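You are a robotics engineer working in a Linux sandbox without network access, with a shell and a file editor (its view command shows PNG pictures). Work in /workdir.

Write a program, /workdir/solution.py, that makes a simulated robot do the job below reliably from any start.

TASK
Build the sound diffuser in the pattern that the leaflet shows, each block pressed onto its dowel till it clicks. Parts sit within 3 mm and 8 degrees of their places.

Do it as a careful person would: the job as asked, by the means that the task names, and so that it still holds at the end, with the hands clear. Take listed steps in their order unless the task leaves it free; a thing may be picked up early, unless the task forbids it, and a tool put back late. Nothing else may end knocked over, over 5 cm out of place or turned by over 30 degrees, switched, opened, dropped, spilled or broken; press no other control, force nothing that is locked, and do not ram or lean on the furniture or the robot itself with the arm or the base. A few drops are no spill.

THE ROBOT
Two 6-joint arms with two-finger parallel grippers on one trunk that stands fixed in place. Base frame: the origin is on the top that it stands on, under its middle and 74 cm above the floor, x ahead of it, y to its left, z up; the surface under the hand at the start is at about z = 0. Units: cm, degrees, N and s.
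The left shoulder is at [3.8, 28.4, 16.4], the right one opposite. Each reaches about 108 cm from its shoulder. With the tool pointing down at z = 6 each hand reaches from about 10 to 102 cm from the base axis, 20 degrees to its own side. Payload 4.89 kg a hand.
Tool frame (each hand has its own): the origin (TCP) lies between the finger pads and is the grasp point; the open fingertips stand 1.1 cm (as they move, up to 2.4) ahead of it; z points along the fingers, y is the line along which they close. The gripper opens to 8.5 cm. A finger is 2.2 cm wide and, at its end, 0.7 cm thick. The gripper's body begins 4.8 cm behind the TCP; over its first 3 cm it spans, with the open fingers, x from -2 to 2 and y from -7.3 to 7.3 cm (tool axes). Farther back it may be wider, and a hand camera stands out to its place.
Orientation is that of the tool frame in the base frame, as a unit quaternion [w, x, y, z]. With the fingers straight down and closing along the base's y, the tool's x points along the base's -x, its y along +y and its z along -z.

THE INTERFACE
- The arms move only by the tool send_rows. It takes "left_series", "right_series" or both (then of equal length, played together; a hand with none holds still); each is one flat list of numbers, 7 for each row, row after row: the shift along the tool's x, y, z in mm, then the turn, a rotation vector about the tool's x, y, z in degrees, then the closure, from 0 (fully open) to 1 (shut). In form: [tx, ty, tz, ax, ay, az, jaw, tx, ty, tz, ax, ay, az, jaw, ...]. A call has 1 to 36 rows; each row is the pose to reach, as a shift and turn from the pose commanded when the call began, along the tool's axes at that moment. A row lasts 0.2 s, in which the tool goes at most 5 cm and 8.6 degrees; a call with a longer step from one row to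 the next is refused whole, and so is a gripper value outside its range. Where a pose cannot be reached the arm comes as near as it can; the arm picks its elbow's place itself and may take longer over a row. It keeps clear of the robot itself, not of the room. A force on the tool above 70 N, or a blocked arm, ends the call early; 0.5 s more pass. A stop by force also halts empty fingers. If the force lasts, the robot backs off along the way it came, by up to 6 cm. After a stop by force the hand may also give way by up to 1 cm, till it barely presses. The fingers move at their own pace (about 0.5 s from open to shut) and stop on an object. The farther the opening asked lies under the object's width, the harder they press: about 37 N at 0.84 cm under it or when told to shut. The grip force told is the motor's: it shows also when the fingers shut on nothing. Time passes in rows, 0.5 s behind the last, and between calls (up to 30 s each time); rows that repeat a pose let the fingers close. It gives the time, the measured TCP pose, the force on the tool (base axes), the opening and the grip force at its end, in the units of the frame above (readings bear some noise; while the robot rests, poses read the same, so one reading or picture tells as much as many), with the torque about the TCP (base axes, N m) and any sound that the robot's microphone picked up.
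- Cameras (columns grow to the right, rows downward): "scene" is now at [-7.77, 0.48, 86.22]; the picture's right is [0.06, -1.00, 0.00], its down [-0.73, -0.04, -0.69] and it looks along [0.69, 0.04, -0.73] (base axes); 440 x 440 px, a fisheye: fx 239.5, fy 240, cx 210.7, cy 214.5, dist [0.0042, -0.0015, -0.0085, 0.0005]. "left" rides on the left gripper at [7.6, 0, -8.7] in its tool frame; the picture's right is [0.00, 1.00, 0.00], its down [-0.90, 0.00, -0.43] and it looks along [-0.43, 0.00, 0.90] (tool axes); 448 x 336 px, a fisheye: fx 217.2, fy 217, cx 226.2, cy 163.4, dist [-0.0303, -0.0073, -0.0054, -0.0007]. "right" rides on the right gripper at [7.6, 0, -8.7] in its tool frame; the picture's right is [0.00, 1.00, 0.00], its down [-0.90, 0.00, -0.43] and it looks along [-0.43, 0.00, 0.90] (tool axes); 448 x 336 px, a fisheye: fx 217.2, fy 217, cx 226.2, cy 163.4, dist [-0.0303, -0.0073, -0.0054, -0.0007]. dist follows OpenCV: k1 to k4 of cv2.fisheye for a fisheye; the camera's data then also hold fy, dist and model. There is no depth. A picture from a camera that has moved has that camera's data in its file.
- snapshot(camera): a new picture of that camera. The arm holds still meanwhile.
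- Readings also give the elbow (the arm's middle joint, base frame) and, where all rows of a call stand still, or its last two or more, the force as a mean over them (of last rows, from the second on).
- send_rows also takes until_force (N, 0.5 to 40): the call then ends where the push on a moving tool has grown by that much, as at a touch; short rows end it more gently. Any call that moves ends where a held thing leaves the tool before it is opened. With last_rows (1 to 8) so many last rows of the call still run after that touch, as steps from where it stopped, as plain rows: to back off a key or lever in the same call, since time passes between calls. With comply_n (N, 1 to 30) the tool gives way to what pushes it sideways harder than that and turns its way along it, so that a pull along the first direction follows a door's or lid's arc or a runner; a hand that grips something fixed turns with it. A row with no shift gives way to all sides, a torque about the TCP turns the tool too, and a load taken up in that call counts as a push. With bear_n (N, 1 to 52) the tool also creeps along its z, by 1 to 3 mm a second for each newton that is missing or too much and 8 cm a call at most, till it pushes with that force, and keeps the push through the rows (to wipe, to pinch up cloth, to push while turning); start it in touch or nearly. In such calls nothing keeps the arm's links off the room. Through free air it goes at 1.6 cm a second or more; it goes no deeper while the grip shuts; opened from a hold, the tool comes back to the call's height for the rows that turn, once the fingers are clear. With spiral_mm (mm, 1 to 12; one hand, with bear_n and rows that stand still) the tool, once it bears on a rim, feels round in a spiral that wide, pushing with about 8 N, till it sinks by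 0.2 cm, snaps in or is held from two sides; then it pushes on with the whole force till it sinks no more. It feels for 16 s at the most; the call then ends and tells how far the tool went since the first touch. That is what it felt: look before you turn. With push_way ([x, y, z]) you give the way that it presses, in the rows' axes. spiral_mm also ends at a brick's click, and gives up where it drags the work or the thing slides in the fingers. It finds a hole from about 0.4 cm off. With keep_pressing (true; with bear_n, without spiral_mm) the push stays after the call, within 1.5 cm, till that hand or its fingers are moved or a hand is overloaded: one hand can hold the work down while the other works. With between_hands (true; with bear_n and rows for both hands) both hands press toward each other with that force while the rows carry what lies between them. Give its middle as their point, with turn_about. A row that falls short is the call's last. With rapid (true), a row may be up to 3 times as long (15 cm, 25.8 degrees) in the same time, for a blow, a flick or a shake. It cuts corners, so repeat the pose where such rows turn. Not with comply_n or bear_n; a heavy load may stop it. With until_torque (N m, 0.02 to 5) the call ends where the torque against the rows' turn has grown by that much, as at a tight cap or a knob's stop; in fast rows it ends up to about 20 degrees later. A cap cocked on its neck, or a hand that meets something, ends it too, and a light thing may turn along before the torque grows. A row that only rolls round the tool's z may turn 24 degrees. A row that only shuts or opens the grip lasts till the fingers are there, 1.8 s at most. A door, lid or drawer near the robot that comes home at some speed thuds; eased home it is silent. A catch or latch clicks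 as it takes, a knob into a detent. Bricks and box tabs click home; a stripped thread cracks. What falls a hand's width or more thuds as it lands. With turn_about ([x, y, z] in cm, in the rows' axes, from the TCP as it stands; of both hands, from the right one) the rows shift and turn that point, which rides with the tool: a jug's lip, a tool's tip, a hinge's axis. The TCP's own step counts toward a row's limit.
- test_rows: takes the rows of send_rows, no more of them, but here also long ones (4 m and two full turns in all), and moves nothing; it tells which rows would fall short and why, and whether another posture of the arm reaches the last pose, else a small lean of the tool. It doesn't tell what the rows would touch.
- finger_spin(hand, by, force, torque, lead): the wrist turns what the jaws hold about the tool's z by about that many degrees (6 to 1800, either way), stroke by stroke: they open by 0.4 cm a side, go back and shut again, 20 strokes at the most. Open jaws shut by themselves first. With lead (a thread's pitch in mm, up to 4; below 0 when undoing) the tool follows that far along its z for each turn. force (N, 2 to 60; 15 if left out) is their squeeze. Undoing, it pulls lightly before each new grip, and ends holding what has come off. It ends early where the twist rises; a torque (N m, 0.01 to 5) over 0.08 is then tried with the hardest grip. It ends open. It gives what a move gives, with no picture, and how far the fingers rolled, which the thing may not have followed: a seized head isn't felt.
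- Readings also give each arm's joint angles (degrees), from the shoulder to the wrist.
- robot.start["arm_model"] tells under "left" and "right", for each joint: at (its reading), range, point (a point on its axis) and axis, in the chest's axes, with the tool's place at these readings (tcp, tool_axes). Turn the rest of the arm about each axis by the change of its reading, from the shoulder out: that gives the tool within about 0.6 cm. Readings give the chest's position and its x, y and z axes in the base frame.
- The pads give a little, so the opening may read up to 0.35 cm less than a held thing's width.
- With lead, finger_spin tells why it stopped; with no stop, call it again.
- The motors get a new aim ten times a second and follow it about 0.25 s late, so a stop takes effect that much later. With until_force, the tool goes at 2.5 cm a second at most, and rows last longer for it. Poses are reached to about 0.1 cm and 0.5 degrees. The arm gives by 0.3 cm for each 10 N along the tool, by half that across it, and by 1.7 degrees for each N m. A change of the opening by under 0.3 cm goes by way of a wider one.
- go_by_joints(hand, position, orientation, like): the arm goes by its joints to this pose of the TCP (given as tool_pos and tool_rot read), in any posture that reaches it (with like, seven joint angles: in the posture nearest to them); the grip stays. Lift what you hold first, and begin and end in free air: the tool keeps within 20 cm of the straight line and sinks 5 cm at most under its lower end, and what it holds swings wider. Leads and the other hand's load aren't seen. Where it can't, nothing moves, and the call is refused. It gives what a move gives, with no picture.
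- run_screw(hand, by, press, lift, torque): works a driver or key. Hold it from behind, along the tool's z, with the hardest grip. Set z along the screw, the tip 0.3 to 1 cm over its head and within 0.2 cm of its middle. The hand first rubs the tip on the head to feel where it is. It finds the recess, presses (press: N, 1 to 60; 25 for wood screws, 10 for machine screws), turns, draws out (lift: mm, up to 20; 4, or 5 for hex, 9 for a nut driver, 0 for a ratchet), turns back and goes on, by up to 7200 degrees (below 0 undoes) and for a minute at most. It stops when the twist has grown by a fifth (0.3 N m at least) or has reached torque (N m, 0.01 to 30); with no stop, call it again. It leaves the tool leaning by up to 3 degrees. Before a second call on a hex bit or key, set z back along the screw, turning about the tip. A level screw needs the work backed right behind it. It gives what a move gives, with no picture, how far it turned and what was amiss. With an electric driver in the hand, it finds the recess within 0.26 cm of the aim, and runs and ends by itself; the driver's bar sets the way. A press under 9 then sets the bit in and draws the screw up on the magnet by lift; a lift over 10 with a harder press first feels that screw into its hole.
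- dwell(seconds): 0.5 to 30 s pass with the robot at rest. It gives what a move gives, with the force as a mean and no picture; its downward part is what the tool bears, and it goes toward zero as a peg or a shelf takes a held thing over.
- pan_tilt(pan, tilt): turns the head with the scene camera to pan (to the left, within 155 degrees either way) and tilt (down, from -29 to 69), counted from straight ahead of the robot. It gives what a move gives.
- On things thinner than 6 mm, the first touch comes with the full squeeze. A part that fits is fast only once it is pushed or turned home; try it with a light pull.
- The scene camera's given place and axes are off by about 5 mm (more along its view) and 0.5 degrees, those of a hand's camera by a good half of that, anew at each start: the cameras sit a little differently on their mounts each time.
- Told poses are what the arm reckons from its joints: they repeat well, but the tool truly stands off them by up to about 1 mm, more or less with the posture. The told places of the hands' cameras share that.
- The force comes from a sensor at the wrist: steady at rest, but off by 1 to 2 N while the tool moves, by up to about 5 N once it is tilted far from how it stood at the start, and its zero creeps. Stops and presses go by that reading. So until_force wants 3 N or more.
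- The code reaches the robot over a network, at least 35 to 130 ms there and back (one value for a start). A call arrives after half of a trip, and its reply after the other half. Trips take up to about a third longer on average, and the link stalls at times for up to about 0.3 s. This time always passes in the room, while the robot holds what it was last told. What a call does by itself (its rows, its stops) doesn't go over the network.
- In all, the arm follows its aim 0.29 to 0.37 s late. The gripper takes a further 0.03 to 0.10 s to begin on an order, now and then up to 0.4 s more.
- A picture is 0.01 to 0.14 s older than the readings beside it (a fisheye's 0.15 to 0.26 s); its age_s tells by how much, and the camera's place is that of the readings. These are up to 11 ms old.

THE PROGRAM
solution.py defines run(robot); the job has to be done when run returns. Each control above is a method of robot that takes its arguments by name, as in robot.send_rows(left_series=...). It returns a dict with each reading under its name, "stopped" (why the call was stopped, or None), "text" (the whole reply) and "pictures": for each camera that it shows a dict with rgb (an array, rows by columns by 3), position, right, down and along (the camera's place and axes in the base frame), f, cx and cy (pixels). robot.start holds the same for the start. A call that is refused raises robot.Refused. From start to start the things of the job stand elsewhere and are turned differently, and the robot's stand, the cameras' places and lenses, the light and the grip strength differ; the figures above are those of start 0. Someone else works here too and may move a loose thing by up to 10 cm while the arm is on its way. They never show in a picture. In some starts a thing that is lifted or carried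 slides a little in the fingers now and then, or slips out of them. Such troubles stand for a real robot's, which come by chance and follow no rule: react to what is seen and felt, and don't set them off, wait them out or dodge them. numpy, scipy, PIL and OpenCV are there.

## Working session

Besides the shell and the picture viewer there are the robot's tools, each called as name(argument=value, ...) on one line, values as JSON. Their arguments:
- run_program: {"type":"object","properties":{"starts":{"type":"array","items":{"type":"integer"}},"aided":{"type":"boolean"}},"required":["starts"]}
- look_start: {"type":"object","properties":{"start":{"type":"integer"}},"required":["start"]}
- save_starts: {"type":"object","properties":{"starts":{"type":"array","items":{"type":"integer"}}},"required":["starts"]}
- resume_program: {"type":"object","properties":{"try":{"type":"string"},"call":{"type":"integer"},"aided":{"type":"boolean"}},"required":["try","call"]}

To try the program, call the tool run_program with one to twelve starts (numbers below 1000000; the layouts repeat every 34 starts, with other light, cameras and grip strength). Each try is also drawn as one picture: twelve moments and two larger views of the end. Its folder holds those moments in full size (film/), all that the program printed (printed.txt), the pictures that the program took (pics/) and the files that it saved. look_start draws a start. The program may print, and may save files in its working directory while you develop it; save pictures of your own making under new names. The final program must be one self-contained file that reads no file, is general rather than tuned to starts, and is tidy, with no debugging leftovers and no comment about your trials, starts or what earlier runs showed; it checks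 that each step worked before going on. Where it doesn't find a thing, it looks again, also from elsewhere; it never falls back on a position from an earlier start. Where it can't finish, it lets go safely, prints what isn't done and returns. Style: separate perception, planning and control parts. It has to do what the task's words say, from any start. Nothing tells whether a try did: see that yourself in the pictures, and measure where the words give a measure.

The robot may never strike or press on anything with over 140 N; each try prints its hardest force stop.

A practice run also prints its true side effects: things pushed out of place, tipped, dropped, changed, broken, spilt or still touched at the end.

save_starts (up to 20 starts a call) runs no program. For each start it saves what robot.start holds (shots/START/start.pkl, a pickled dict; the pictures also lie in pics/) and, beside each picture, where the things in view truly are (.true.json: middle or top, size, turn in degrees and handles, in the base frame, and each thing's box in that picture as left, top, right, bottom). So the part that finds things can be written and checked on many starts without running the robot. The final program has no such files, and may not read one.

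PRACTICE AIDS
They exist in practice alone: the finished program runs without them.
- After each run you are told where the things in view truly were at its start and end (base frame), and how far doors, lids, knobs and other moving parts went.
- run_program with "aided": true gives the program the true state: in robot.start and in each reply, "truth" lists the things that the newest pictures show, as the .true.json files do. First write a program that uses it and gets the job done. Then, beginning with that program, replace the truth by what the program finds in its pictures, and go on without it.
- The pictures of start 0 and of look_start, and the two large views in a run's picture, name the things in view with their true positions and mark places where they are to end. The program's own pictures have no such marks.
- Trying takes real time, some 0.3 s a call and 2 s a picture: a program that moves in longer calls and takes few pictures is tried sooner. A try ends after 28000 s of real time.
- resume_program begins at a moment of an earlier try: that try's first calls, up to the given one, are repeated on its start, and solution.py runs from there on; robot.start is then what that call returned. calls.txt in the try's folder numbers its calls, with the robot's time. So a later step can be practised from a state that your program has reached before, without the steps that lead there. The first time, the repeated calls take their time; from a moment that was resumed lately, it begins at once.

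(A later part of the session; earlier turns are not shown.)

```bash
cd /workdir; ./sm 026; ./lg 026_start58 | cut -c1-220 | head -150
```

```text
== 026_start330
[773 p88] END placed 12 calls 287 real 574 cpu 34
== 026_start58
[10 p3] the left arm didn't take its posture
[723 p90] the left arm can't make way
[727 p90] Stopping: no blue block can be found or reached
[727 p90] Not done: the dowels at (row, column) [(0, 1), (0, 3), (1, 0), (1, 2), (2, 3)] have no block.
[727 p90] END placed 7 calls 271 real 545 cpu 42
[2 p3] JOINTS l [-67.7 23.6 13.65 239.5 -90. 112.3] [-67.8 23. 14.6 240.1 -89.9 112.2] [33.77, 74.43, 60.4] None
[3 p3] JOINTS l [-67.7 -10. 25. 239.5 -90. 112.3] [-66.6 -9.8 24.9 239.5 -90.6 113.1] [23.16, 48.52, 71.84] None
[5 p3] JOINTS l [-67.7 -10. 25. 202.08 -60. 93.58] [-68.1 -10.1 24.8 202. -60.1 93.1] [27.83, 28.1, 74.08] None
[7 p3] JOINTS l [-67.7 -10. 25. 164.67 -30. 74.87] [-67.8 -9.9 24.9 164.4 -30.4 74.6] [33.19, 17.92, 90.65] None
[9 p3] JOINTS l [-67.7 -10. 25. 127.25 0. 56.15] [-67.7 -6.7 20.1 133.4 -0.4 63.8] [40.41, 26.77, 105.34] None
[10 p3] PRINT Trying again: the left arm didn't take its posture
[12 p3] JOINTS l [-111.2 -10. 25. 127.4 -16. 77.5] [-111. -10.1 25.3 127.5 -15.9 77.2] [42.76, 48.51, 102.83] None
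[13 p3] JOINTS l [-111.2 -10. 25. 89.93 19.33 51.67] [-111.1 -10.3 25.7 90.8 19.3 52.] [35.08, 67.3, 103.64] None
[15 p3] JOINTS l [-111.2 -10. 25. 52.47 54.67 25.83] [-110.8 -10. 25.1 52.8 55. 26.3] [23.36, 73.05, 86.54] None
[17 p3] JOINTS l [-111.2 -10. 25. 15. 90. 0.] [-111.6 -10.4 25.5 15.3 89.8 -0.3] [13.9, 58.74, 71.89] None
[18 p3] JOINTS l [-111.2 -5. 60. 55. 90. 0.] [-111.3 -4.9 59.9 54.7 89.9 0.2] [4.6, 82.64, 57.03] None
[32 p6] shoulders ['black[21.7 -1.59 4.6] t0 s1.02', 'black[17.58 -35.01 5.74] t0 s1.02', 'black[27.96 45.79 5.25] t0 s0.92', 'black[36.47 -55.33 4.16] t84 s0.40', 'black[14.29 -71.34 6.25] t11 s0.35'] [((-170.0), (-110.
[32 p6] look_at [58. 54. 0.] 44 0 of 1
[37 p6] look_at [58. 54. 0.] 44 0 of 1
[37 p6] look_at [40. 54. 0.] 44 0 of 1
[42 p7] look_at [22. 54. 0.] 44 0 of 1
[50 p7] look_at [22. 54. 0.] 44 0 of 1
[50 p7] look_at [22. 31. 0.] 44 0 of 1
[55 p8] look_at [40. 31. 0.] 44 0 of 1
[57 p9] look_at [58. 31. 0.] 44 0 of 1
[60 p10] look_at [44. 9. 0.] 44 0 of 1
[62 p11] look_at [22. 9. 0.] 44 0 of 1
[89 p20] look_at [41.88 3.53 2.] 25 0 of 3
[106 p23] look_at [41.88 3.53 2.] 25 3 of 3
[106 p23] add None {'blue': 1}
[106 p23] survey ((-53.5), (63.5)) [42.02 4.08] 102.7 aoabecubabecubaoecubaoab [([0., 0., 0.]), ([-0.09, -0.26, -0.22]), ([0., 0., 0.])] 
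 orange[51.9 46.99 3.85] t0 s1.00
 orange[22.74 -18.03 3.85] t0 s0.97
 orange[35.77 -25.86 3.85] t0 s0.92
 blue[36.22 -14.17 5.1] t0 s1.01
 blue[43.99 57.7 2.25] t90 s0.97
 black[21.37 -1.26 5.25] t0 s0.93
 black[27.79 45.9 6.35] t0 s0.91
 black[16.83 -35.03 5.25] t0 s0.89
 cream[38.65 24.73 2.6] t0 s0.91
 cream[30.74 52.76 2.06] t16 s0.91
 cream[22.74 6.33 1.5] t0 s0.90
[106 p23] look_at [58. 54. 0.] 46 0 of 1
[117 p24] look_at [40. 54. 0.] 46 0 of 1
[117 p24] look_at [40. 54. 0.] 46 0 of 1
[126 p25] send l p [9.2, 61.31, 31.73] F [1.3, 2.3, 0.3] w 8.51 4 (left hand): the arm was blocked; the commanded pose is now the measured one None
[128 p26] look_at [40. 31. 0.] 46 0 of 1
[135 p27] look_at [58. 31. 0.] 46 0 of 1
[138 p28] look_at [44. 9. 0.] 46 0 of 1
[140 p29] look_at [22. 9. 0.] 46 0 of 1
[140 p29] look_at [22. 9. 0.] 46 0 of 1
[160 p37] frame (([0.13, -0.01]), -0.04) 0.9
[160 p37] add None {}
[168 p37] look_at [15.83 53.99 5.01] 26 0 of 2
[168 p37] pick ('right', 'cream[38.65 24.73 2.6] t0 s0.91', 7.4, 'tilt', 0, 'pitch', 0) 0.4s
[174 p38] hole cream 1 0.017 t 0
[174 p38] tracked cream[38.64 24.76 2.6] t0 s0.91 True 8
[174 p38] pick ('right', 'cream[38.64 24.76 2.6] t0 s0.91', 7.4, 'tilt', 0, 'pitch', 0) 0.3s
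[185 p39] held cream 0.89 67 [-0.11 0.03 -0.13] [0.11 0.19 -0.05]
[190 p40] held cream 0.94 65 [0.03 -0.06 -0.] [0.06 0.2 0.09]
[190 p40] frame (([-0.03, -0.03]), -0.13) 0.77
[198 p40] send r 12 p [48.25, -1.89, 5.25] F [0.0, -0.3, 0.7] w 4.49 18 (right hand): F by a snap
[198 p40] ERR r cream [-0.03 0.01 0.17] spirals 0 pitch 0
[204 p40] PLACED (2, 0) cream 1
[204 p40] pick ('right', 'cream[22.74 6.33 1.5] t0 s0.90', 7.4, 'tilt', 0, 'pitch', 0) 0.5s
[208 p41] hole cream 1 0.001 t 0
[208 p41] tracked cream[22.76 6.33 1.5] t0 s0.90 True 8
[208 p41] pick ('right', 'cream[22.76 6.33 1.5] t0 s0.90', 7.4, 'tilt', 0, 'pitch', 0) 0.5s
[219 p42] held cream 0.92 67 [0.08 -0.02 -0.18] [0.04 -0.2 -0.]
[222 p43] held cream 0.94 67 [-0.04 -0.04 0.04] [0.08 -0.04 -0.02]
[222 p43] frame (([-0.02, 0.04]), 0.21) 0.84
[231 p43] send r 12 p [42.57, 1.78, 5.62] F [0.2, 0.8, 0.1] w 4.49 15 (right hand): F by a snap
[231 p43] ERR r cream [0. -0.03 -0.19] spirals 0 pitch 0
[237 p43] PLACED (1, 1) cream 2
[237 p43] pick ('right', 'black[27.79 45.9 6.35] t0 s0.91', 7.4, 'tilt', 45, 'pitch', 45) 1.2s
[245 p44] tracked black[27.81 45.9 6.35] t0 s0.91 False 7
[245 p44] pick ('right', 'black[27.81 45.9 6.35] t0 s0.91', 7.4, 'tilt', 45, 'pitch', 45) 1.2s
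[256 p45] held black 0.99 68 [0.11 0.04 -0.22] [-0.18 0.02 -0.09]
[256 p45] set_down (([36.05, 27.31, 10.4]), 45) 0.1s
[260 p46] held black 0.99 68 [-0.04 0.01 0.02] [-0.12 0.09 -0.05]
[260 p46] set_down (([36.08, 27.34, 10.37]), 45) 0.1s
[266 p46] send r 4 p [36.05, 27.29, 10.27] F [0.0, -0.1, 2.4] w 4.49 16 (right hand): F by a None
[271 p46] pick ('right', 'cream[30.74 52.76 2.06] t16 s0.91', 7.4, 'tilt', 31, 'pitch', 45) 0.2s
[275 p47] tracked cream[30.67 52.69 2.18] t17 s0.91 False 7
[275 p47] pick ('right', 'cream[30.67 52.69 2.18] t17 s0.91', 7.4, 'tilt', 32, 'pitch', 45) 0.3s
[286 p48] held cream 1.0 32 [-0.11 0.02 -0.02] [0.05 0. -0.11]
[286 p48] set_down (([49.25, 27.75, 3.69]), 45) 0.1s
[290 p49] held cream 0.95 32 [-0.09 0.01 0.05] [0.17 0.01 -0.05]
[290 p49] set_down (([49.21, 27.83, 3.69]), 45) 0.1s
[296 p49] send r 4 p [49.27, 27.9, 3.43] F [-0.6, -1.1, 3.3] w 4.49 17 (right hand): F by a None
[301 p49] pick ('right', 'cream[48.56 29.08 2.6] t0 s0.91', 7.4, 'tilt', 0, 'pitch', 0) 0.2s
[305 p50] hole cream 1 0.027 t 0
[305 p50] tracked cream[48.42 29.22 2.6] t0 s0.91 True 1
[305 p50] pick ('right', 'cream[48.42 29.22 2.6] t0 s0.91', 7.4, 'tilt', 0, 'pitch', 0) 0.2s
[316 p51] held cream 0.97 67 [-0.02 0.05 -0.2] [-0.04 -0.49 0.04]
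[321 p52] held cream 0.93 67 [0.02 -0.06 -0.57] [0.1 -0.17 0.06]
[321 p52] frame (([-0.01, 0.05]), 0.16) 0.85
[330 p52] send r 12 p [36.82, 5.21, 5.94] F [-0.2, 0.3, 1.4] w 4.49 18 (right hand): F by a snap
[330 p52] ERR r cream [-0.04 0.01 0.11] spirals 0 pitch 1
[336 p52] PLACED (0, 2) cream 3
[336 p52] pick ('right', 'orange[51.9 46.99 3.85] t0 s1.00', 7.4, 'tilt', 32, 'pitch', 32) 0.3s
[343 p53] tracked orange[51.89 46.99 3.85] t0 s1.00 False 5
[343 p53] pick ('right', 'orange[51.89 46.99 3.85] t0 s1.00', 7.4, 'tilt', 32, 'pitch', 32) 0.2s
[354 p54] held orange 0.96 87 [0.07 0.06 -0.11] [0.03 -0.41 -0.03]
[354 p54] set_down (([48.2 , 35.86, 5.47]), 32) 0.1s
[357 p55] held orange 0.95 86 [-0.02 0.02 -0.] [-0.05 -0.19 0.06]
[357 p55] set_down (([48.23, 35.87, 5.47]), 31) 0.1s
[363 p55] send r 4 p [48.27, 35.87, 5.36] F [-1.3, 1.0, 1.1] w 4.49 16 (right hand): F by a None
[368 p55] pick ('right', 'orange[22.74 -18.03 3.85] t0 s0.97', 7.4, 'tilt', 0, 'pitch', 0) 0.2s
[373 p56] hole orange 1 0.036 t 0
[373 p56] tracked orange[22.77 -18.02 3.85] t0 s0.97 True 8
[373 p56] pick ('right', 'orange[22.77 -18.02 3.85] t0 s0.97', 7.4, 'tilt', 0, 'pitch', 0) 0.2s
[384 p57] held orange 0.91 87 [0.03 0.03 -0.15] [0.19 -0.13 -0.15]
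[389 p58] held orange 0.95 89 [0.03 -0.08 -0.03] [0.09 0.13 0.14]
[389 p58] frame (([0.02, 0.02]), -0.17) 0.89
[397 p58] send r 12 p [39.08, -3.89, 7.86] F [-1.8, 0.1, 0.6] w 4.49 12 (right hand): F by a None
[400 p58] send r spiral p [39.03, -3.89, 6.91] F [-1.0, 0.0, 1.2] w 4.49 5 (right hand): it sank and bears again, or is held from two sides; the commanded pose is now the measured one snap
[400 p58] ERR r orange [-0.08 0.04 0.21] spirals 1 pitch 0
[406 p58] PLACED (0, 0) orange 4
[406 p58] pick ('right', 'orange[35.77 -25.86 3.85] t0 s0.92', 7.4, 'tilt', 0, 'pitch', 0) 0.2s
[409 p59] hole orange 1 0.08 t 0
[409 p59] tracked orange[35.73 -25.91 3.85] t0 s0.92 True 8
[409 p59] pick ('right', 'orange[35.73 -25.91 3.85] t0 s0.92', 7.4, 'tilt', 0, 'pitch', 0) 0.2s
[420 p60] held orange 0.98 87 [-0.06 -0.07 -0.3] [-0.02 -0.28 -0.02]
[427 p61] held orange 0.97 86 [-0.05 0.09 0.06] [-0.09 -0.47 -0.14]
[427 p61] frame (([0.02, -0.03]), -0.08) 0.82
[437 p61] send r 12 p [46.15, 7.32, 7.0] F [-1.7, 0.3, 1.0] w 4.49 18 (right hand): F by a snap
[437 p61] ERR r orange [0.06 -0.05 0.18] spirals 0 pitch 1
[443 p61] PLACED (2, 2) orange 5
[443 p61] pick ('right', 'orange[48.55 36.51 3.85] t0 s1.00', 7.4, 'tilt', 0, 'pitch', 0) 0.2s
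[446 p62] hole orange 1 0.075 t 0
[446 p62] tracked orange[48.57 36.52 3.85] t0 s1.00 True 1
[446 p62] pick ('right', 'orange[48.57 36.52 3.85] t0 s1.00', 7.4, 'tilt', 0, 'pitch', 0) 0.2s
[458 p63] held orange 0.98 89 [-0.06 0.09 -0.23] [0.04 -0.59 -0.09]
[461 p64] held orange 0.96 89 [0.03 -0.01 0.04] [0.03 -0.1 0.04]
[461 p64] frame (([0. , 0.05]), 0.09) 0.96
[472 p64] send r 12 p [40.44, 10.98, 6.97] F [-1.5, -1.0, 0.2] w 4.49 18 (right hand): F by a snap
[472 p64] ERR r orange [0.01 0. 0.16] spirals 0 pitch 1
[478 p64] PLACED (1, 3) orange 6
[478 p64] pick ('right', 'blue[36.22 -14.17 5.1] t0 s1.01', 7.4, 'tilt', 0, 'pitch', 0) 0.2s
[481 p65] hole blue 1 0.047 t 0
[481 p65] tracked blue[36.21 -14.16 5.1] t0 s1.01 True 8
[481 p65] pick ('right', 'blue[36.21 -14.16 5.1] t0 s1.01', 7.4, 'tilt', 0, 'pitch', 0) 0.2s
[492 p66] held blue 0.99 100 [-0. 0.06 -0.35] [-0.04 -0.37 -0.03]
[495 p67] held blue 0.96 102 [-0.02 -0. 0.04] [-0.19 -0.1 -0.08]
[495 p67] frame (([-0.05, -0.05]), 0.02) 0.98
[505 p67] send r 12 p [47.2, 2.87, 10.5] F [-2.1, 0.1, 1.4] w 4.49 12 (right hand): F by a None
[509 p67] send r spiral p [47.11, 2.84, 9.54] F [-1.7, 1.4, 1.7] w 4.49 5 (right hand): it sank and bears again, or is held from two sides; the commanded pose is now the measured one snap
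[509 p67] ERR r blue [-0.02 0.04 0.21] spirals 1 pitch 1
[514 p67] PLACED (2, 1) blue 7
[514 p67] pick ('right', 'black[16.83 -35.03 5.25] t0 s0.89', 7.4, 'tilt', 45, 'pitch', 45) 1.2s
[521 p68] tracked black[16.85 -34.99 5.25] t0 s0.89 False 8
[521 p68] pick ('right', 'black[16.85 -34.99 5.25] t0 s0.89', 7.4, 'tilt', 45, 'pitch', 45) 1.3s
[533 p69] held black 1.0 25 [-0.05 0.03 -0.17] [-0.23 -0.01 -0.02]
[533 p69] set_down (([36.5 , -30.22, 10.35]), 45) 0.2s
```

```bash
cd /workdir; wc -l parts/*
```

```text
    16 parts/p0_head.py
   151 parts/p1_geometry.py
   146 parts/p2_robot.py
   111 parts/p3_world.py
   317 parts/p4a_views.py
   381 parts/p4b_finders.py
   533 parts/p5_planning.py
   159 parts/p6_control.py
   517 parts/p7_task.py
  2331 total
```

```bash
cd /workdir; ./lg 026_start58 | cut -c1-260 | tail -n +150; ./lg 026_start58 | grep -n shoulders | cut -c1-600; ls runs/026_start58; cat bind.py
```

```text
[533 p69] set_down (([36.5 , -30.22, 10.35]), 45) 0.2s
[537 p70] held black 1.0 32 [0.07 0.02 -0.01] [-0.12 0.01 0.11]
[537 p70] set_down (([36.49, -30.3 , 10.36]), 45) 0.2s
[543 p70] send r 4 p [36.52, -30.3, 10.2] F [-0.8, 0.1, 1.8] w 4.49 16 (right hand): F by a None
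[548 p70] pick ('right', 'black[21.37 -1.26 5.25] t0 s0.93', 7.4, 'tilt', 0, 'pitch', 0) 1.1s
[552 p71] hole black 1 0.006 t 0
[552 p71] tracked black[21.43 -1.24 5.25] t0 s0.93 True 8
[552 p71] pick ('right', 'black[21.43 -1.24 5.25] t0 s0.93', 7.4, 'tilt', 0, 'pitch', 0) 1.2s
[564 p72] held black 0.98 106 [0.03 0.08 -0.34] [0.1 -0.21 -0.07]
[564 p72] set_down (([21.05, -1.04, 10.28]), 0) 0.2s
[567 p73] held black 0.99 104 [-0. 0. -0.06] [-0.03 0.06 0.09]
[567 p73] set_down (([21.06, -1.05, 10.34]), 0) 0.1s
[572 p73] send r 4 p [21.13, -1.01, 10.09] F [-1.2, 0.7, 0.4] w 4.49 16 (right hand): F by a None
[578 p73] pick ('right', 'black[21.06 -0.95 5.25] t0 s0.93', 7.4, 'tilt', 0, 'pitch', 0) 1.1s
[580 p74] hole black 1 0.017 t 0
[580 p74] tracked black[21.08 -0.94 5.25] t0 s0.93 True 1
[580 p74] pick ('right', 'black[21.08 -0.94 5.25] t0 s0.93', 7.4, 'tilt', 0, 'pitch', 0) 1.0s
[592 p75] held black 0.99 105 [-0.01 0.09 -0.3] [0.29 -0.31 -0.11]
[592 p75] set_down (([21.08, -1. , 10.24]), 0) 0.1s
[595 p76] held black 1.0 105 [-0.02 0.02 0.03] [0.05 0.01 0.12]
[595 p76] set_down (([21.1 , -0.98, 10.21]), 0) 0.2s
[601 p76] send r 4 p [21.08, -1.02, 9.95] F [-1.4, -0.4, -0.2] w 4.49 16 (right hand): F by a None
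[606 p76] pick ('right', 'black[20.98 -1.04 5.25] t0 s0.93', 7.4, 'tilt', 0, 'pitch', 0) 1.1s
[609 p77] hole black 1 0.009 t 0
[609 p77] tracked black[20.99 -1. 5.25] t0 s0.93 True 1
[609 p77] pick ('right', 'black[20.99 -1. 5.25] t0 s0.93', 7.4, 'tilt', 0, 'pitch', 0) 1.0s
[621 p78] held black 0.99 104 [-0.08 0.07 -0.28] [0.36 -0.08 -0.1]
[621 p78] set_down (([21.08, -0.94, 10.21]), 0) 0.2s
[624 p79] held black 0.99 104 [-0.01 0.03 -0.01] [0.06 0.01 0.08]
[624 p79] set_down (([21.1 , -0.95, 10.22]), 0) 0.2s
[629 p79] send r 4 p [21.11, -0.94, 9.96] F [-1.4, 0.6, -0.4] w 4.49 16 (right hand): F by a None
[635 p79] pick None 1.4s
[648 p81] look_at [43.99 57.7 2.25] 26 2 of 2
[663 p82] look_at [15.83 53.99 5.01] 26 1 of 2
[672 p84] look_at [21.01 -1. 5.25] 26 2 of 2
[672 p84] pick None 1.7s
[684 p86] look_at [43.97 57.6 2.25] 26 2 of 2
[710 p88] look_at [17.05 52.34 4.] 26 2 of 2
[718 p90] look_at [20.91 -1.08 5.25] 26 2 of 2
[718 p90] pick ('right', 'blue[17.19 52.25 4.] t0 s0.96', 7.4, 'tilt', 45, 'pitch', 45) 0.4s
[723 p90] PRINT Trying again: the left arm can't make way
[723 p90] pick ('right', 'blue[17.19 52.25 4.] t0 s0.96', 7.4, 'tilt', 45, 'pitch', 45) 0.4s
[724 p90] PRINT Trying again: the left arm can't make way
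[724 p90] pick ('right', 'blue[17.19 52.25 4.] t0 s0.96', 7.4, 'tilt', 45, 'pitch', 45) 0.4s
[726 p90] PRINT Trying again: the left arm can't make way
[726 p90] pick ('right', 'blue[17.19 52.25 4.] t0 s0.96', 7.4, 'tilt', 45, 'pitch', 45) 0.4s
[727 p90] PRINT Trying again: the left arm can't make way
[727 p90] pick None 1.8s
[727 p90] PRINT Stopping: no blue block can be found or reached
[727 p90] PRINT Not done: the dowels at (row, column) [(0, 1), (0, 3), (1, 0), (1, 2), (2, 3)] have no block.
[727 p90] END placed 7 calls 271 real 545 cpu 42
12:[32 p6] shoulders ['black[21.7 -1.59 4.6] t0 s1.02', 'black[17.58 -35.01 5.74] t0 s1.02', 'black[27.96 45.79 5.25] t0 s0.92', 'black[36.47 -55.33 4.16] t84 s0.40', 'black[14.29 -71.34 6.25] t11 s0.35'] [((-170.0), (-110.0)), ((-15.0), (170.0))]
calls.txt
dev.pkl
film
film.png
log.txt
pics
printed.txt
solution.py
from dv import *
import collections
def terms(p,side,T,opening,but):
    arm=p.arms[side]; q,spare=arm.inverse(T); poses=T[None]
    housing,upper,fore,wrist=arm.links(q); pads,rest=gripper_spheres(round(opening,1))
    hand=moved_spheres(poses,np.concatenate([pads,grown(rest,0.2)]))[0]; links=grown(np.concatenate([upper[:,1:],fore,wrist],1),0.3)[0]
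    out={'floor':(hand[:,2]-hand[:,3]).min()}
    w=p.world
    for name,boxes in (('loose',[b for b in w.loose if b is not but]),('frame',w.frame_boxes()),('placed',w.placed_boxes()),('leaf',w.leaflet_boxes()),('board',w.boards),('keep',w.keep_out())):
        for i,b in enumerate(boxes):
            for k,s in (('H',hand),('L',links)):
                d=(b.distance(s[:,:3])-s[:,3]).min(); key=name+(str(i) if name in('leaf','keep') else '')+k; out[key]=min(out.get(key,9),d)
    bare=moved_spheres(poses,np.concatenate([pads,rest])); ends=np.concatenate([bare,wrist],1)
    out['foot']=sphere_gap(ends,p.fixtures(FOOT_BULK))[0]-.6; out['forefoot']=sphere_gap(fore,p.fixtures(FOOT_BULK))[0]-.6
    out['housing']=sphere_gap(ends,np.concatenate([housing,upper[:,:7]],1))[0]-.6; out['fore']=sphere_gap(bare,fore)[0]-.1; out['upmast']=sphere_gap(upper,MAST)[0]+2.9
    return {k:round(float(v),1) for k,v in out.items() if v<0.3},spare[0],q[0]
def report(p,b,n=10,most=75):
    rows=[]
    for side in SIDES:
        for cost,g in grasps(b.colour):
            for spin in (0,90,180,270):
                T=b.T@flat_pose(0,0,spin)@g
                if tilt(T)>most: continue
                t,sp,q=terms(p,side,T,5.6,b)
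                if sp>-8: rows.append((min(min(t.values(),default=0.3),sp/3),side,round(tilt(T)),round(tilt(g)),round(sp),t,q.round().tolist()))
    for r in sorted(rows,key=lambda r:-r[0])[:n]: print(*r[1:])
if __name__=='__main__':
    R=Run(sys.argv[1]); p=R.planner(None if sys.argv[2]=='-' else int(sys.argv[2]))
    print(p.world.desk, p.world.sheet[:3,3], [p.free_yaws(s) for s in SIDES])
    for b in p.world.loose:
        if b.colour==p.world.due(): print(b.colour,b.centre,b.T[:3,2],b.ends_known); report(p,b)
```

```bash
cd /workdir; cat parts/p7_task.py
```

```text
# ======================================================================================
# The job: looking about
# ======================================================================================
SURVEY_SPOTS = ((58, 54), (40, 54), (22, 54), (22, 31), (40, 31), (58, 31), (44, 9), (22, 9))  # on the left half
HOLE_CONTRAST = 0.2


class Scout:
    """Decides where to look, and keeps the world model in step with the pictures."""

    def __init__(self, body, planner, world):
        self.body, self.planner, self.world = body, planner, world
        self.lost_near = []  # places from where blocks went missing, still to be looked at
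        self.lost_at = []  # all such places
        self.unfound = 0  # blocks that the last thorough search didn't turn up

    def held(self):
        return [Block(hand.block.colour, hand.T @ inverse(hand.grasp)) for hand in self.body.hands.values() if hand.block]

    def missing(self, colour):
        known = [block.colour for block in self.world.loose + self.held()] + list(self.world.placed.values())
        return EACH - known.count(colour)

    def look_at(self, point, distance, count=1, **wishes):
        """Up to `count` pictures of a point, each from elsewhere."""
        views = []
        for _ in range(count + 2):
            move = self.planner.viewpoint(np.array(point, float), distance, unlike=views, **wishes)
            if not move:
                break
            try:
                go(self.body, self.planner, move)
            except Setback:
                continue
            views.append(self.body.look(move.side))
            if len(views) == count:
                break
        return views

    def sweep(self, distance=44):
        """Pictures of the whole desk."""
        return [view for side, sign in SIDES.items() for x, y in SURVEY_SPOTS
                for view in self.look_at((x, sign * y, 0), distance, sides=[side]) or self.look_at((x, sign * y, 0), distance)]

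    def learn_hues(self, views):
        for lens in self.body.lenses.values():
            lens.learn_hue([view for view in views if view.lens is lens])

    def check_shoulders(self):
        """Finds the tall blocks that a shoulder could sweep away, before either arm turns."""
        body, planner = self.body, self.planner
        views = [body.view(camera, picture) for camera, picture in body.reading.get("pictures", {}).items()]
        for side, hand in body.hands.items():
            for q in planner.unfolding(side, body.joints(side)):
                body.set_joints(side, q)
            with contextlib.suppress(Setback):
                body.travel(side, [straight(hand.T, shifted(hand.T, max(0, 38 - hand.T[2, 3]) * Z))])
        for side, arm in body.arms.items():
            for shape in ((18, 58, 40, 90, 0), (-3, 82, 52, 90, 0), PARKED[0]):
                goal = arm.forward(np.array([(planner.joints(side)[0], *shape)]))[0]
                legs = planner.route(side, goal, beside=planner.body_spheres(other(side)))
                with contextlib.suppress(Setback):
                    body.travel(side, legs or [])
                if legs and shape is not PARKED[0]:
                    views.append(body.look(side))
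        body.turn_head(0, 62)
        views.append(body.look("scene"))
        self.learn_hues(views)
        for colour in ("blue", "black"):
            self.world.loose += search_blocks(views, self.world, colour, planner.fixtures(), ((3, 34), (-70, 70)))
        planner.hold_yaw = False

    def survey(self):
        """Finds all the things of the job and reads the leaflet."""
        world = self.world
        self.check_shoulders()
        for distance in (44, 50, 46):
            views = self.sweep(distance)
            self.learn_hues(views)
            world.desk, world.sheet = search_desk(views), search_sheet(views)
            frame = search_frame(views, world)
            if world.sheet is not None and frame.support > 0.2:
                break
        else:
            raise Stuck("the frame or the leaflet isn't to be seen")
        world.frame = frame.T
        views = self.calibrate(views)
        world.boards = search_boards(views, world)
        world.loose = []
        self.add_blocks(views)
        self.read_pattern(views)

    def calibrate(self, views):
        """Learns from pictures of the frame how the hand cameras sit; gives the pictures that still show it truly."""
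        world = self.world
        for _ in range(3):
            close = [view for side in SIDES for view in self.look_at(apply(world.frame, 2 * Z), 25, 3, sides=[side])]
            latest = search_frame(close[-2:] or views, world)
            moved = latest.support > 0.2 and gap(latest.T, world.frame)[0] > 1.5
            frame = None if moved else calibrate_lenses(views + close, world)
            if frame is not None:
                world.frame = frame @ flat_pose(0, 0, 0 if hanger_lead(views + close, frame, world.loose) > 0 else 180)
                return views + close
            views = self.sweep()
            world.frame = search_frame(views, world).T
        raise Stuck("the frame isn't to be seen well")

    def read_pattern(self, views):
        """Reads the leaflet till three pictures agree."""
        world = self.world
        chart, readings = apply(world.sheet, (*CHART_AT, 1.0)), []
        for distance in (30, 24, 36, None):
            readings += filter(None, (read_chart(view, world.sheet, world.loose) for view in views))
            likeliest_reading = max(readings, key=readings.count, default=None)
            if readings.count(likeliest_reading) >= (3 if distance else 1):
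                world.pattern = likeliest_reading
                return
            views = self.look_at(chart, distance, 2, way=world.sheet[:3, 2] + 0.3 * Z, spread=15) if distance else []
        raise Stuck("the leaflet's pattern can't be read")

    def add_blocks(self, views, near=None, radius=0.0):
        """Adds the missing blocks that these pictures show, all over the desk or near a point."""
        region = {} if near is None else {"region": [(middle - radius, middle + radius) for middle in near[:2]]}
        for colour in ("orange", "blue", "black", "cream"):
            if views and self.missing(colour) > 0:
                self.world.loose += search_blocks(views, self.world, colour, self.planner.fixtures(), **region)

    def examine_doubtful(self):
        """Takes a close look at blocks that the pictures leave in doubt, and drops those that are too many."""
        world = self.world
        for block in sorted(world.loose, key=lambda block: block.support):
            if not block.examined and (block.support < 0.65 or self.missing(block.colour) < 0):
                block.examined = True
                views = self.look_at(block.centre, 26, 2, but=block)
                if views:
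                    world.loose.remove(block)
                    region = [(middle - 10, middle + 10) for middle in block.centre[:2]]
                    for found in search_blocks(views, world, block.colour, self.planner.fixtures(), region):
                        found.examined, found.moves = True, block.moves
                        world.loose.append(found)
        for block in sorted(world.loose, key=lambda block: block.support):
            if self.missing(block.colour) < 0:
                world.loose.remove(block)

    def doubt_all(self):
        """Has the blocks that are due, and all that may be in their way, looked at anew."""
        due = [block for block in self.world.loose if block.colour == self.world.due()]
        for block in due + self.planner.hindrances(due):
            block.examined, block.support = False, 0.0
        self.unfound = 0

    def find_blocks(self):
        """Looks for the blocks that are missing: near where they were, all over the desk, then in its hidden corners."""
        def lacking():
            self.examine_doubtful()
            return sum(self.missing(colour) for colour in COLOURS)

        views = []
        while self.lost_near:
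            point = self.lost_near.pop() * (1, 1, 0) + 3 * Z
            if lacking() > self.unfound:
                views = self.look_at(point, 36, 3)
                self.confirm_frame(views)
                self.add_blocks(views, point, 24)
        world = self.world
        if lacking() > self.unfound or not any(block.colour == world.due() for block in world.loose):
            views += self.sweep(46)
            self.confirm_frame(views)
            world.boards = search_boards(views, world)
            self.add_blocks(views)
            spots = grid(np.arange(5, 76, 3), np.arange(world.desk[0] + 2, world.desk[1], 3), [2.5])
            spots = spots[np.min([box.distance(spots) for box in world.screens() + world.leaflet_boxes()], axis=0) > 1.5]
            for _ in range(14):
                if not lacking():
                    break
                seen = sum(view.sees(spots, world.screens()) * (30 / np.linalg.norm(spots - view.eye, axis=1)) ** 2 for view in views)
                spot = spots[np.argmin(seen)]
                spots = spots[np.linalg.norm(spots - spot, axis=1) > 9]
                close = self.look_at(spot, 32)
                views += close
                self.add_blocks(close, spot, 20)
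        self.unfound = lacking()

    def confirm_frame(self, views):
        """Finds the frame anew if the nearest of these pictures shows its place, but not the frame."""
        world = self.world
        for view in best_views(views, apply(world.frame, 3 * Z), [], 1):
            if view.sees(world.frame_boxes()[0].corners()).mean() > 0.7 and track_frame(view, world, self.held()) is None:
                self.find_frame()

    def find_frame(self):
        world = self.world
        middle = world.frame[:3, 3]
        views = self.look_at(middle + 4 * Z, 40, 2)
        fit = search_frame(views, world, *[(c - 16, c + 16) for c in middle[:2]])
        if fit.support < 0.5:
            fit = search_frame(self.sweep(46), world)
        if fit.support < 0.35:
            raise Setback("the frame isn't to be seen")
        world.frame = fit.T

    def lose(self, block):
        self.world.loose.remove(block)
        self.lost_near.append(block.centre)
        self.lost_at.append(block.centre)

    def keeps_turning_up(self, block):
        """Whether a block was missed at its place, and found there again, so often that one picture can't refute it."""
        return sum(np.linalg.norm(block.centre - place) < 0.8 for place in self.lost_at) >= 2

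    def review(self, view, but=None):
        """Forgets the blocks that a picture shows to be gone from their places."""
        for block in list(self.world.loose):
            screens = self.world.screens(block) + self.held()
            if block is not but and not self.keeps_turning_up(block) and seems_gone(view, block, screens):
                self.lose(block)

    def track_block(self, block, view):
        """Refines a block's pose and ends from a close picture."""
        world = self.world
        self.review(view, block)
        screens = world.screens(block)
        supports = screens + world.boards + world.frame_boxes()
        fit = refit_block([view], block.colour, block.T, screens, supports)
        if fit.support > 0.5 and could_rest(Block(block.colour, fit.T), world, screens):
            joint = fit_block([view] + block.views[:3], block.colour, fit.T, screens, (0.4, 0.3, 0.25), 0.7)
            agreed = joint.support > fit.support - 0.2 and gap(joint.T, fit.T)[0] < 0.5
            same_axis = fit.T[:3, 2] @ block.T[:3, 2] > 0.8
            block.T, block.views = (joint.T, [view] + block.views) if agreed else (fit.T, [view])
            block.T, block.ends_known = settled(block, world), block.ends_known and same_axis
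        elif not (shows_edges(view, block, screens) or self.keeps_turning_up(block)):
            self.lose(block)
            raise Setback(f"the {block.colour} block isn't where it was")
        if not block.ends_known and block.T[2, 2] < -0.5:
            block.turn_ends()
        for end in (1, -1):
            contrast = hole_contrast(view, block, end, screens)
            if contrast is not None:
                if (contrast > HOLE_CONTRAST) == (end == 1):
                    block.turn_ends()
                block.ends_known = True
                break

    def seek_hole(self, block):
        """Looks at an end of a lying block, to see whether that is the one with the hole."""
        block.ends_sought = True
        middle = apply(self.world.frame, 0 * Z)
        for end in sorted((1, -1), key=lambda end: -end * block.T[:3, 2] @ (unit(middle - block.centre) + 3 * Z)):
            normal = end * block.T[:3, 2]
            point = block.centre + (block.half[2] + 0.6) * normal
            if not block.ends_known and normal[2] > -0.25:
                for view in self.look_at(point, 19, way=normal + 0.85 * Z, spread=8, but=block):
                    self.track_block(block, view)

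    def track_held(self, side, view):
        """Measures how the block sits in the fingers."""
        hand, tool = self.body.hands[side], self.body.measured(side)
        fit = fit_held(view, hand.block.colour, tool @ inverse(hand.grasp))
        if fit.support > 0.35:
            hand.grasp = inverse(fit.T) @ tool


# ======================================================================================
# The job: building
# ======================================================================================
MOST_STEPS = 220


class Builder:
    def __init__(self, robot):
        self.world, self.body = World(), Body(robot)
        self.planner = Planner(self.body.arms, self.body.hands, self.world)
        self.scout = Scout(self.body, self.planner, self.world)
        self.misses = 0  # of the held block at the dowel
        self.fresh_looks = 0  # at the whole desk, since a block last clicked home

    def build(self):
        for _ in range(MOST_STEPS):
            try:
                side = self.busy_hand()
                if not self.world.pattern:
                    self.scout.survey()
                elif side:
                    self.deliver(side)
                elif self.world.due():
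                    self.fetch()
                else:
                    return
            except Setback as setback:
                print("Trying again:", setback)
        raise Stuck("too many tries")

    def busy_hand(self):
        """The hand that holds a block, if any; one that has lost its block is opened."""
        for side, hand in self.body.hands.items():
            if hand.block and self.body.holds_block(side):
                return side
            if hand.block:
                print(f"The {hand.block.colour} block has slipped out of the {side} hand.")
                self.scout.lost_near.append(apply(hand.T @ inverse(hand.grasp), 0 * Z))
                hand.block = None
                self.body.travel(side, [straight(hand.T, shifted(hand.T, max(0, 20 - hand.T[2, 3]) * Z))])
                self.body.grip(side, FULL_OPENING)
        return None

    def is_ready(self, move):
        distance, angle = gap(self.body.hands[move.side].T, move.ready)
        return distance < 3.5 and angle < 12

    def fetch(self):
        """Goes to the next block, looks at it and takes it."""
        scout, planner = self.scout, self.planner
        scout.find_blocks()
        move = planner.next_pick()
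        if not move:
            self.fresh_looks += 1
            if self.fresh_looks > 2:
                raise Stuck(f"no {self.world.due()} block can be found or reached")
            scout.doubt_all()
            planner.failures.clear()
            return
        block = move.block
        if block.turns_left() == 1 and not (block.ends_known or block.ends_sought):
            scout.seek_hole(block)
            return
        go(self.body, planner, move)
        scout.track_block(block, self.body.look(move.side))
        if not scout.lost_near:
            move = planner.next_pick()
            if move and move.block is block and self.is_ready(move):
                (self.take if move.slide is None else self.drag)(move)

    def drag(self, move):
        """Slides a block along under the shut fingertips, and has it looked at anew."""
        body, side, block = self.body, move.side, move.block
        self.planner.drags += 1
        go(body, self.planner, move)
        body.grip(side, 0)
        if not body.feel(side, [shifted(move.goal, Z)], 6) and body.feel(side, [shifted(move.goal, -1.5 * Z)], 4, 0.25):
            body.wipe(side, move.slide)
            block.T, block.views = shifted(block.T, move.slide / 2), []
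        else:
            self.planner.failures.append((side, move.goal))
        block.examined, block.support = False, 0.0
        body.relax(side)
        self.withdraw(side, backed(body.hands[side].T, 7))

    def take(self, move):
        body, planner, side, block = self.body, self.planner, move.side, move.block
        hand = body.hands[side]
        go(body, planner, move)
        body.grip(side, move.opening)
        arrived = not body.feel(side, [move.goal], 6) and gap(body.measured(side), move.goal)[0] < 0.5
        if arrived:
            body.grip(side, 0)
        if not body.holds_block(side):
            planner.failures.append((side, move.goal))
            body.grip(side, min(FULL_OPENING, max(move.opening, body.width(side) + 0.8)))
            self.withdraw(side, move.ready)
            self.scout.lose(block)
            raise Setback(f"the {block.colour} block wasn't grasped")
        lift = planner.lift(side, move.goal, block)
        self.world.loose.remove(block)
        hand.block, hand.grasp, self.misses = block, centred(inverse(block.T) @ move.goal), 0
        cell = self.cell_under(block)
        if cell and self.holds_fast(side):
            self.leave_on(side, cell)
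            return
        body.travel(side, [lift], 2.5)
        self.scout.track_held(side, body.look(side))

    def withdraw(self, side, to):
        """Draws the empty hand back, and opens it."""
        self.body.travel(side, [straight(self.body.hands[side].T, to)], 2.5)
        self.body.grip(side, FULL_OPENING)

    def cell_under(self, block):
        """The free cell of its own colour on which a block sits home, if any."""
        return next((cell for cell in self.world.free_cells(block.colour) if block.turns_left() == 0
                     and gap(self.world.frame @ seat(cell, block.colour), block.T)[0] < 0.4), None)

    def holds_fast(self, side):
        """Tries the held block with a light pull."""
        body = self.body
        body.relax(side)
        seated = body.hands[side].T
        fast = body.feel(side, [shifted(seated, 0.9 * Z)], 4.5, 0.15) and body.holds_block(side)
        if fast:
            body.follow(side, [[seated]], 0.3)
        return fast

    def deliver(self, side):
        """Takes the held block to its dowel, or else to a free spot."""
        body, planner, scout, world = self.body, self.planner, self.scout, self.world
        hand = body.hands[side]
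        move = hand.block.colour == world.due() and self.misses < 4 and planner.seating(side)
        if not move:
            self.set_down(side)
            return
        go(body, planner, move)
        view = body.look(side)
        scout.track_held(side, view)
        scout.review(view)
        frame = track_frame(view, world, scout.held())
        if frame is None:
            planner.failures.append((side, move.goal))
            scout.find_frame()
            raise Setback("the frame wasn't where it had been")
        world.frame = frame
        move = planner.seating(side)
        if move and self.is_ready(move):
            self.press_on(move)

    def press_on(self, move):
        """Lowers the held block between its neighbours, and presses it onto the dowel till it clicks."""
        body, side = self.body, move.side
        hand = body.hands[side]

        def height():
            return body.measured(side)[2, 3] - move.goal[2, 3]

        path = self.planner.descent(move)
        over = shifted(path[0], (move.ready[2, 3] - path[0][2, 3]) * Z)
        body.clicked = False
        body.travel(side, [straight(hand.T, over)], 1.5)
        if not body.feel(side, path, 6, 0.35):
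            body.feel(side, [shifted(move.goal, -0.7 * Z)], 12, 0.15)
        before = np.inf
        while not body.clicked and body.holds_block(side) and 0.5 < height() < before - 0.5:
            before = height()
            body.search_hole(side)
        if not body.clicked and body.holds_block(side) and height() < 0.5:
            body.feel(side, [shifted(hand.T, -0.9 * Z)], 18, 0.15)
        if body.holds_block(side) and (body.clicked or (height() < 0.5 and self.holds_fast(side))):
            self.leave_on(side, move.cell)
            return
        self.misses += 1
        if self.misses > 1:
            self.planner.failures.append((side, move.goal))
        body.travel(side, [straight(hand.T, shifted(hand.T, (move.ready[2, 3] - hand.T[2, 3]) * Z))], 1.0)
        if body.holds_block(side):
            raise Setback("the block didn't click home")

    def leave_on(self, side, cell):
        body, hand = self.body, self.body.hands[side]
        self.world.placed[cell], hand.block = hand.block.colour, None
        self.fresh_looks = self.planner.drags = 0
        body.relax(side)
        body.grip(side, RELEASE_OPENING)
        self.withdraw(side, shifted(hand.T, max(5, TRAVEL_HEIGHT + 2.5 - hand.T[2, 3]) * Z))

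    def set_down(self, side):
        """Puts the held block down on a free spot, and lets go of it once the desk bears it."""
        body, planner, scout = self.body, self.planner, self.scout
        hand = body.hands[side]
        for looked in (False, True):
            move = planner.set_down(side)
            if not move:
                self.let_go(side)
                raise Setback("there was no way to a free spot")
            go(body, planner, move)
            if not looked:
                view = body.look(side)
                scout.track_held(side, view)
                scout.review(view)
        borne = body.feel(side, [shifted(move.goal, -1.6 * Z)], 4, 0.25)
        if not body.holds_block(side):
            return
        if not borne or body.measured(side)[2, 3] > move.goal[2, 3] + 1.5:
            planner.failures.append((side, move.goal))
            body.travel(side, [straight(hand.T, move.ready)], 1.5)
            raise Setback("the spot isn't as it looked")
        block, hand.block = hand.block, None
        block.T, block.views, block.moves = hand.T @ inverse(hand.grasp), [], block.moves + 1
        block.T = settled(block, self.world)
        self.world.loose.append(block)
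        body.relax(side)
        body.grip(side, 7.0)
        self.withdraw(side, backed(hand.T, 9))

    def let_go(self, side):
        """Lowers the held block where it is, till something bears it, and lets go of it."""
        body, hand = self.body, self.body.hands[side]
        body.feel(side, [shifted(hand.T, -hand.T[2, 3] * Z)], 4)
        self.planner.failures += [(side, hand.T)] * 2
        self.scout.lost_near.append(hand.T[:3, 3])
        hand.block = None
        body.relax(side)
        body.grip(side, RELEASE_OPENING)
        self.withdraw(side, shifted(hand.T, TRAVEL_HEIGHT * Z))

    def finish(self):
        """Lets go of what is still held, takes the hands away, and tells what isn't done."""
        for attempt in range(6):
            try:
                side = self.busy_hand()
                if side:
                    (self.set_down if attempt < 3 else self.let_go)(side)
                    continue
                for side in SIDES:
                    legs = self.planner.parking(side)
                    if legs and not self.planner.is_parked(side):
                        self.body.travel(side, legs)
                break
            except Setback as trouble:
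                print("While clearing the hands:", trouble)
        left = [cell for cell in CELLS if cell not in self.world.placed]
        print(f"Not done: the dowels at (row, column) {left} have no block." if left else "All twelve blocks have clicked home.")


def run(robot):
    builder = Builder(robot)
    try:
        builder.build()
    except (Setback, Stuck) as reason:
        print("Stopping:", reason)
    builder.finish()
```

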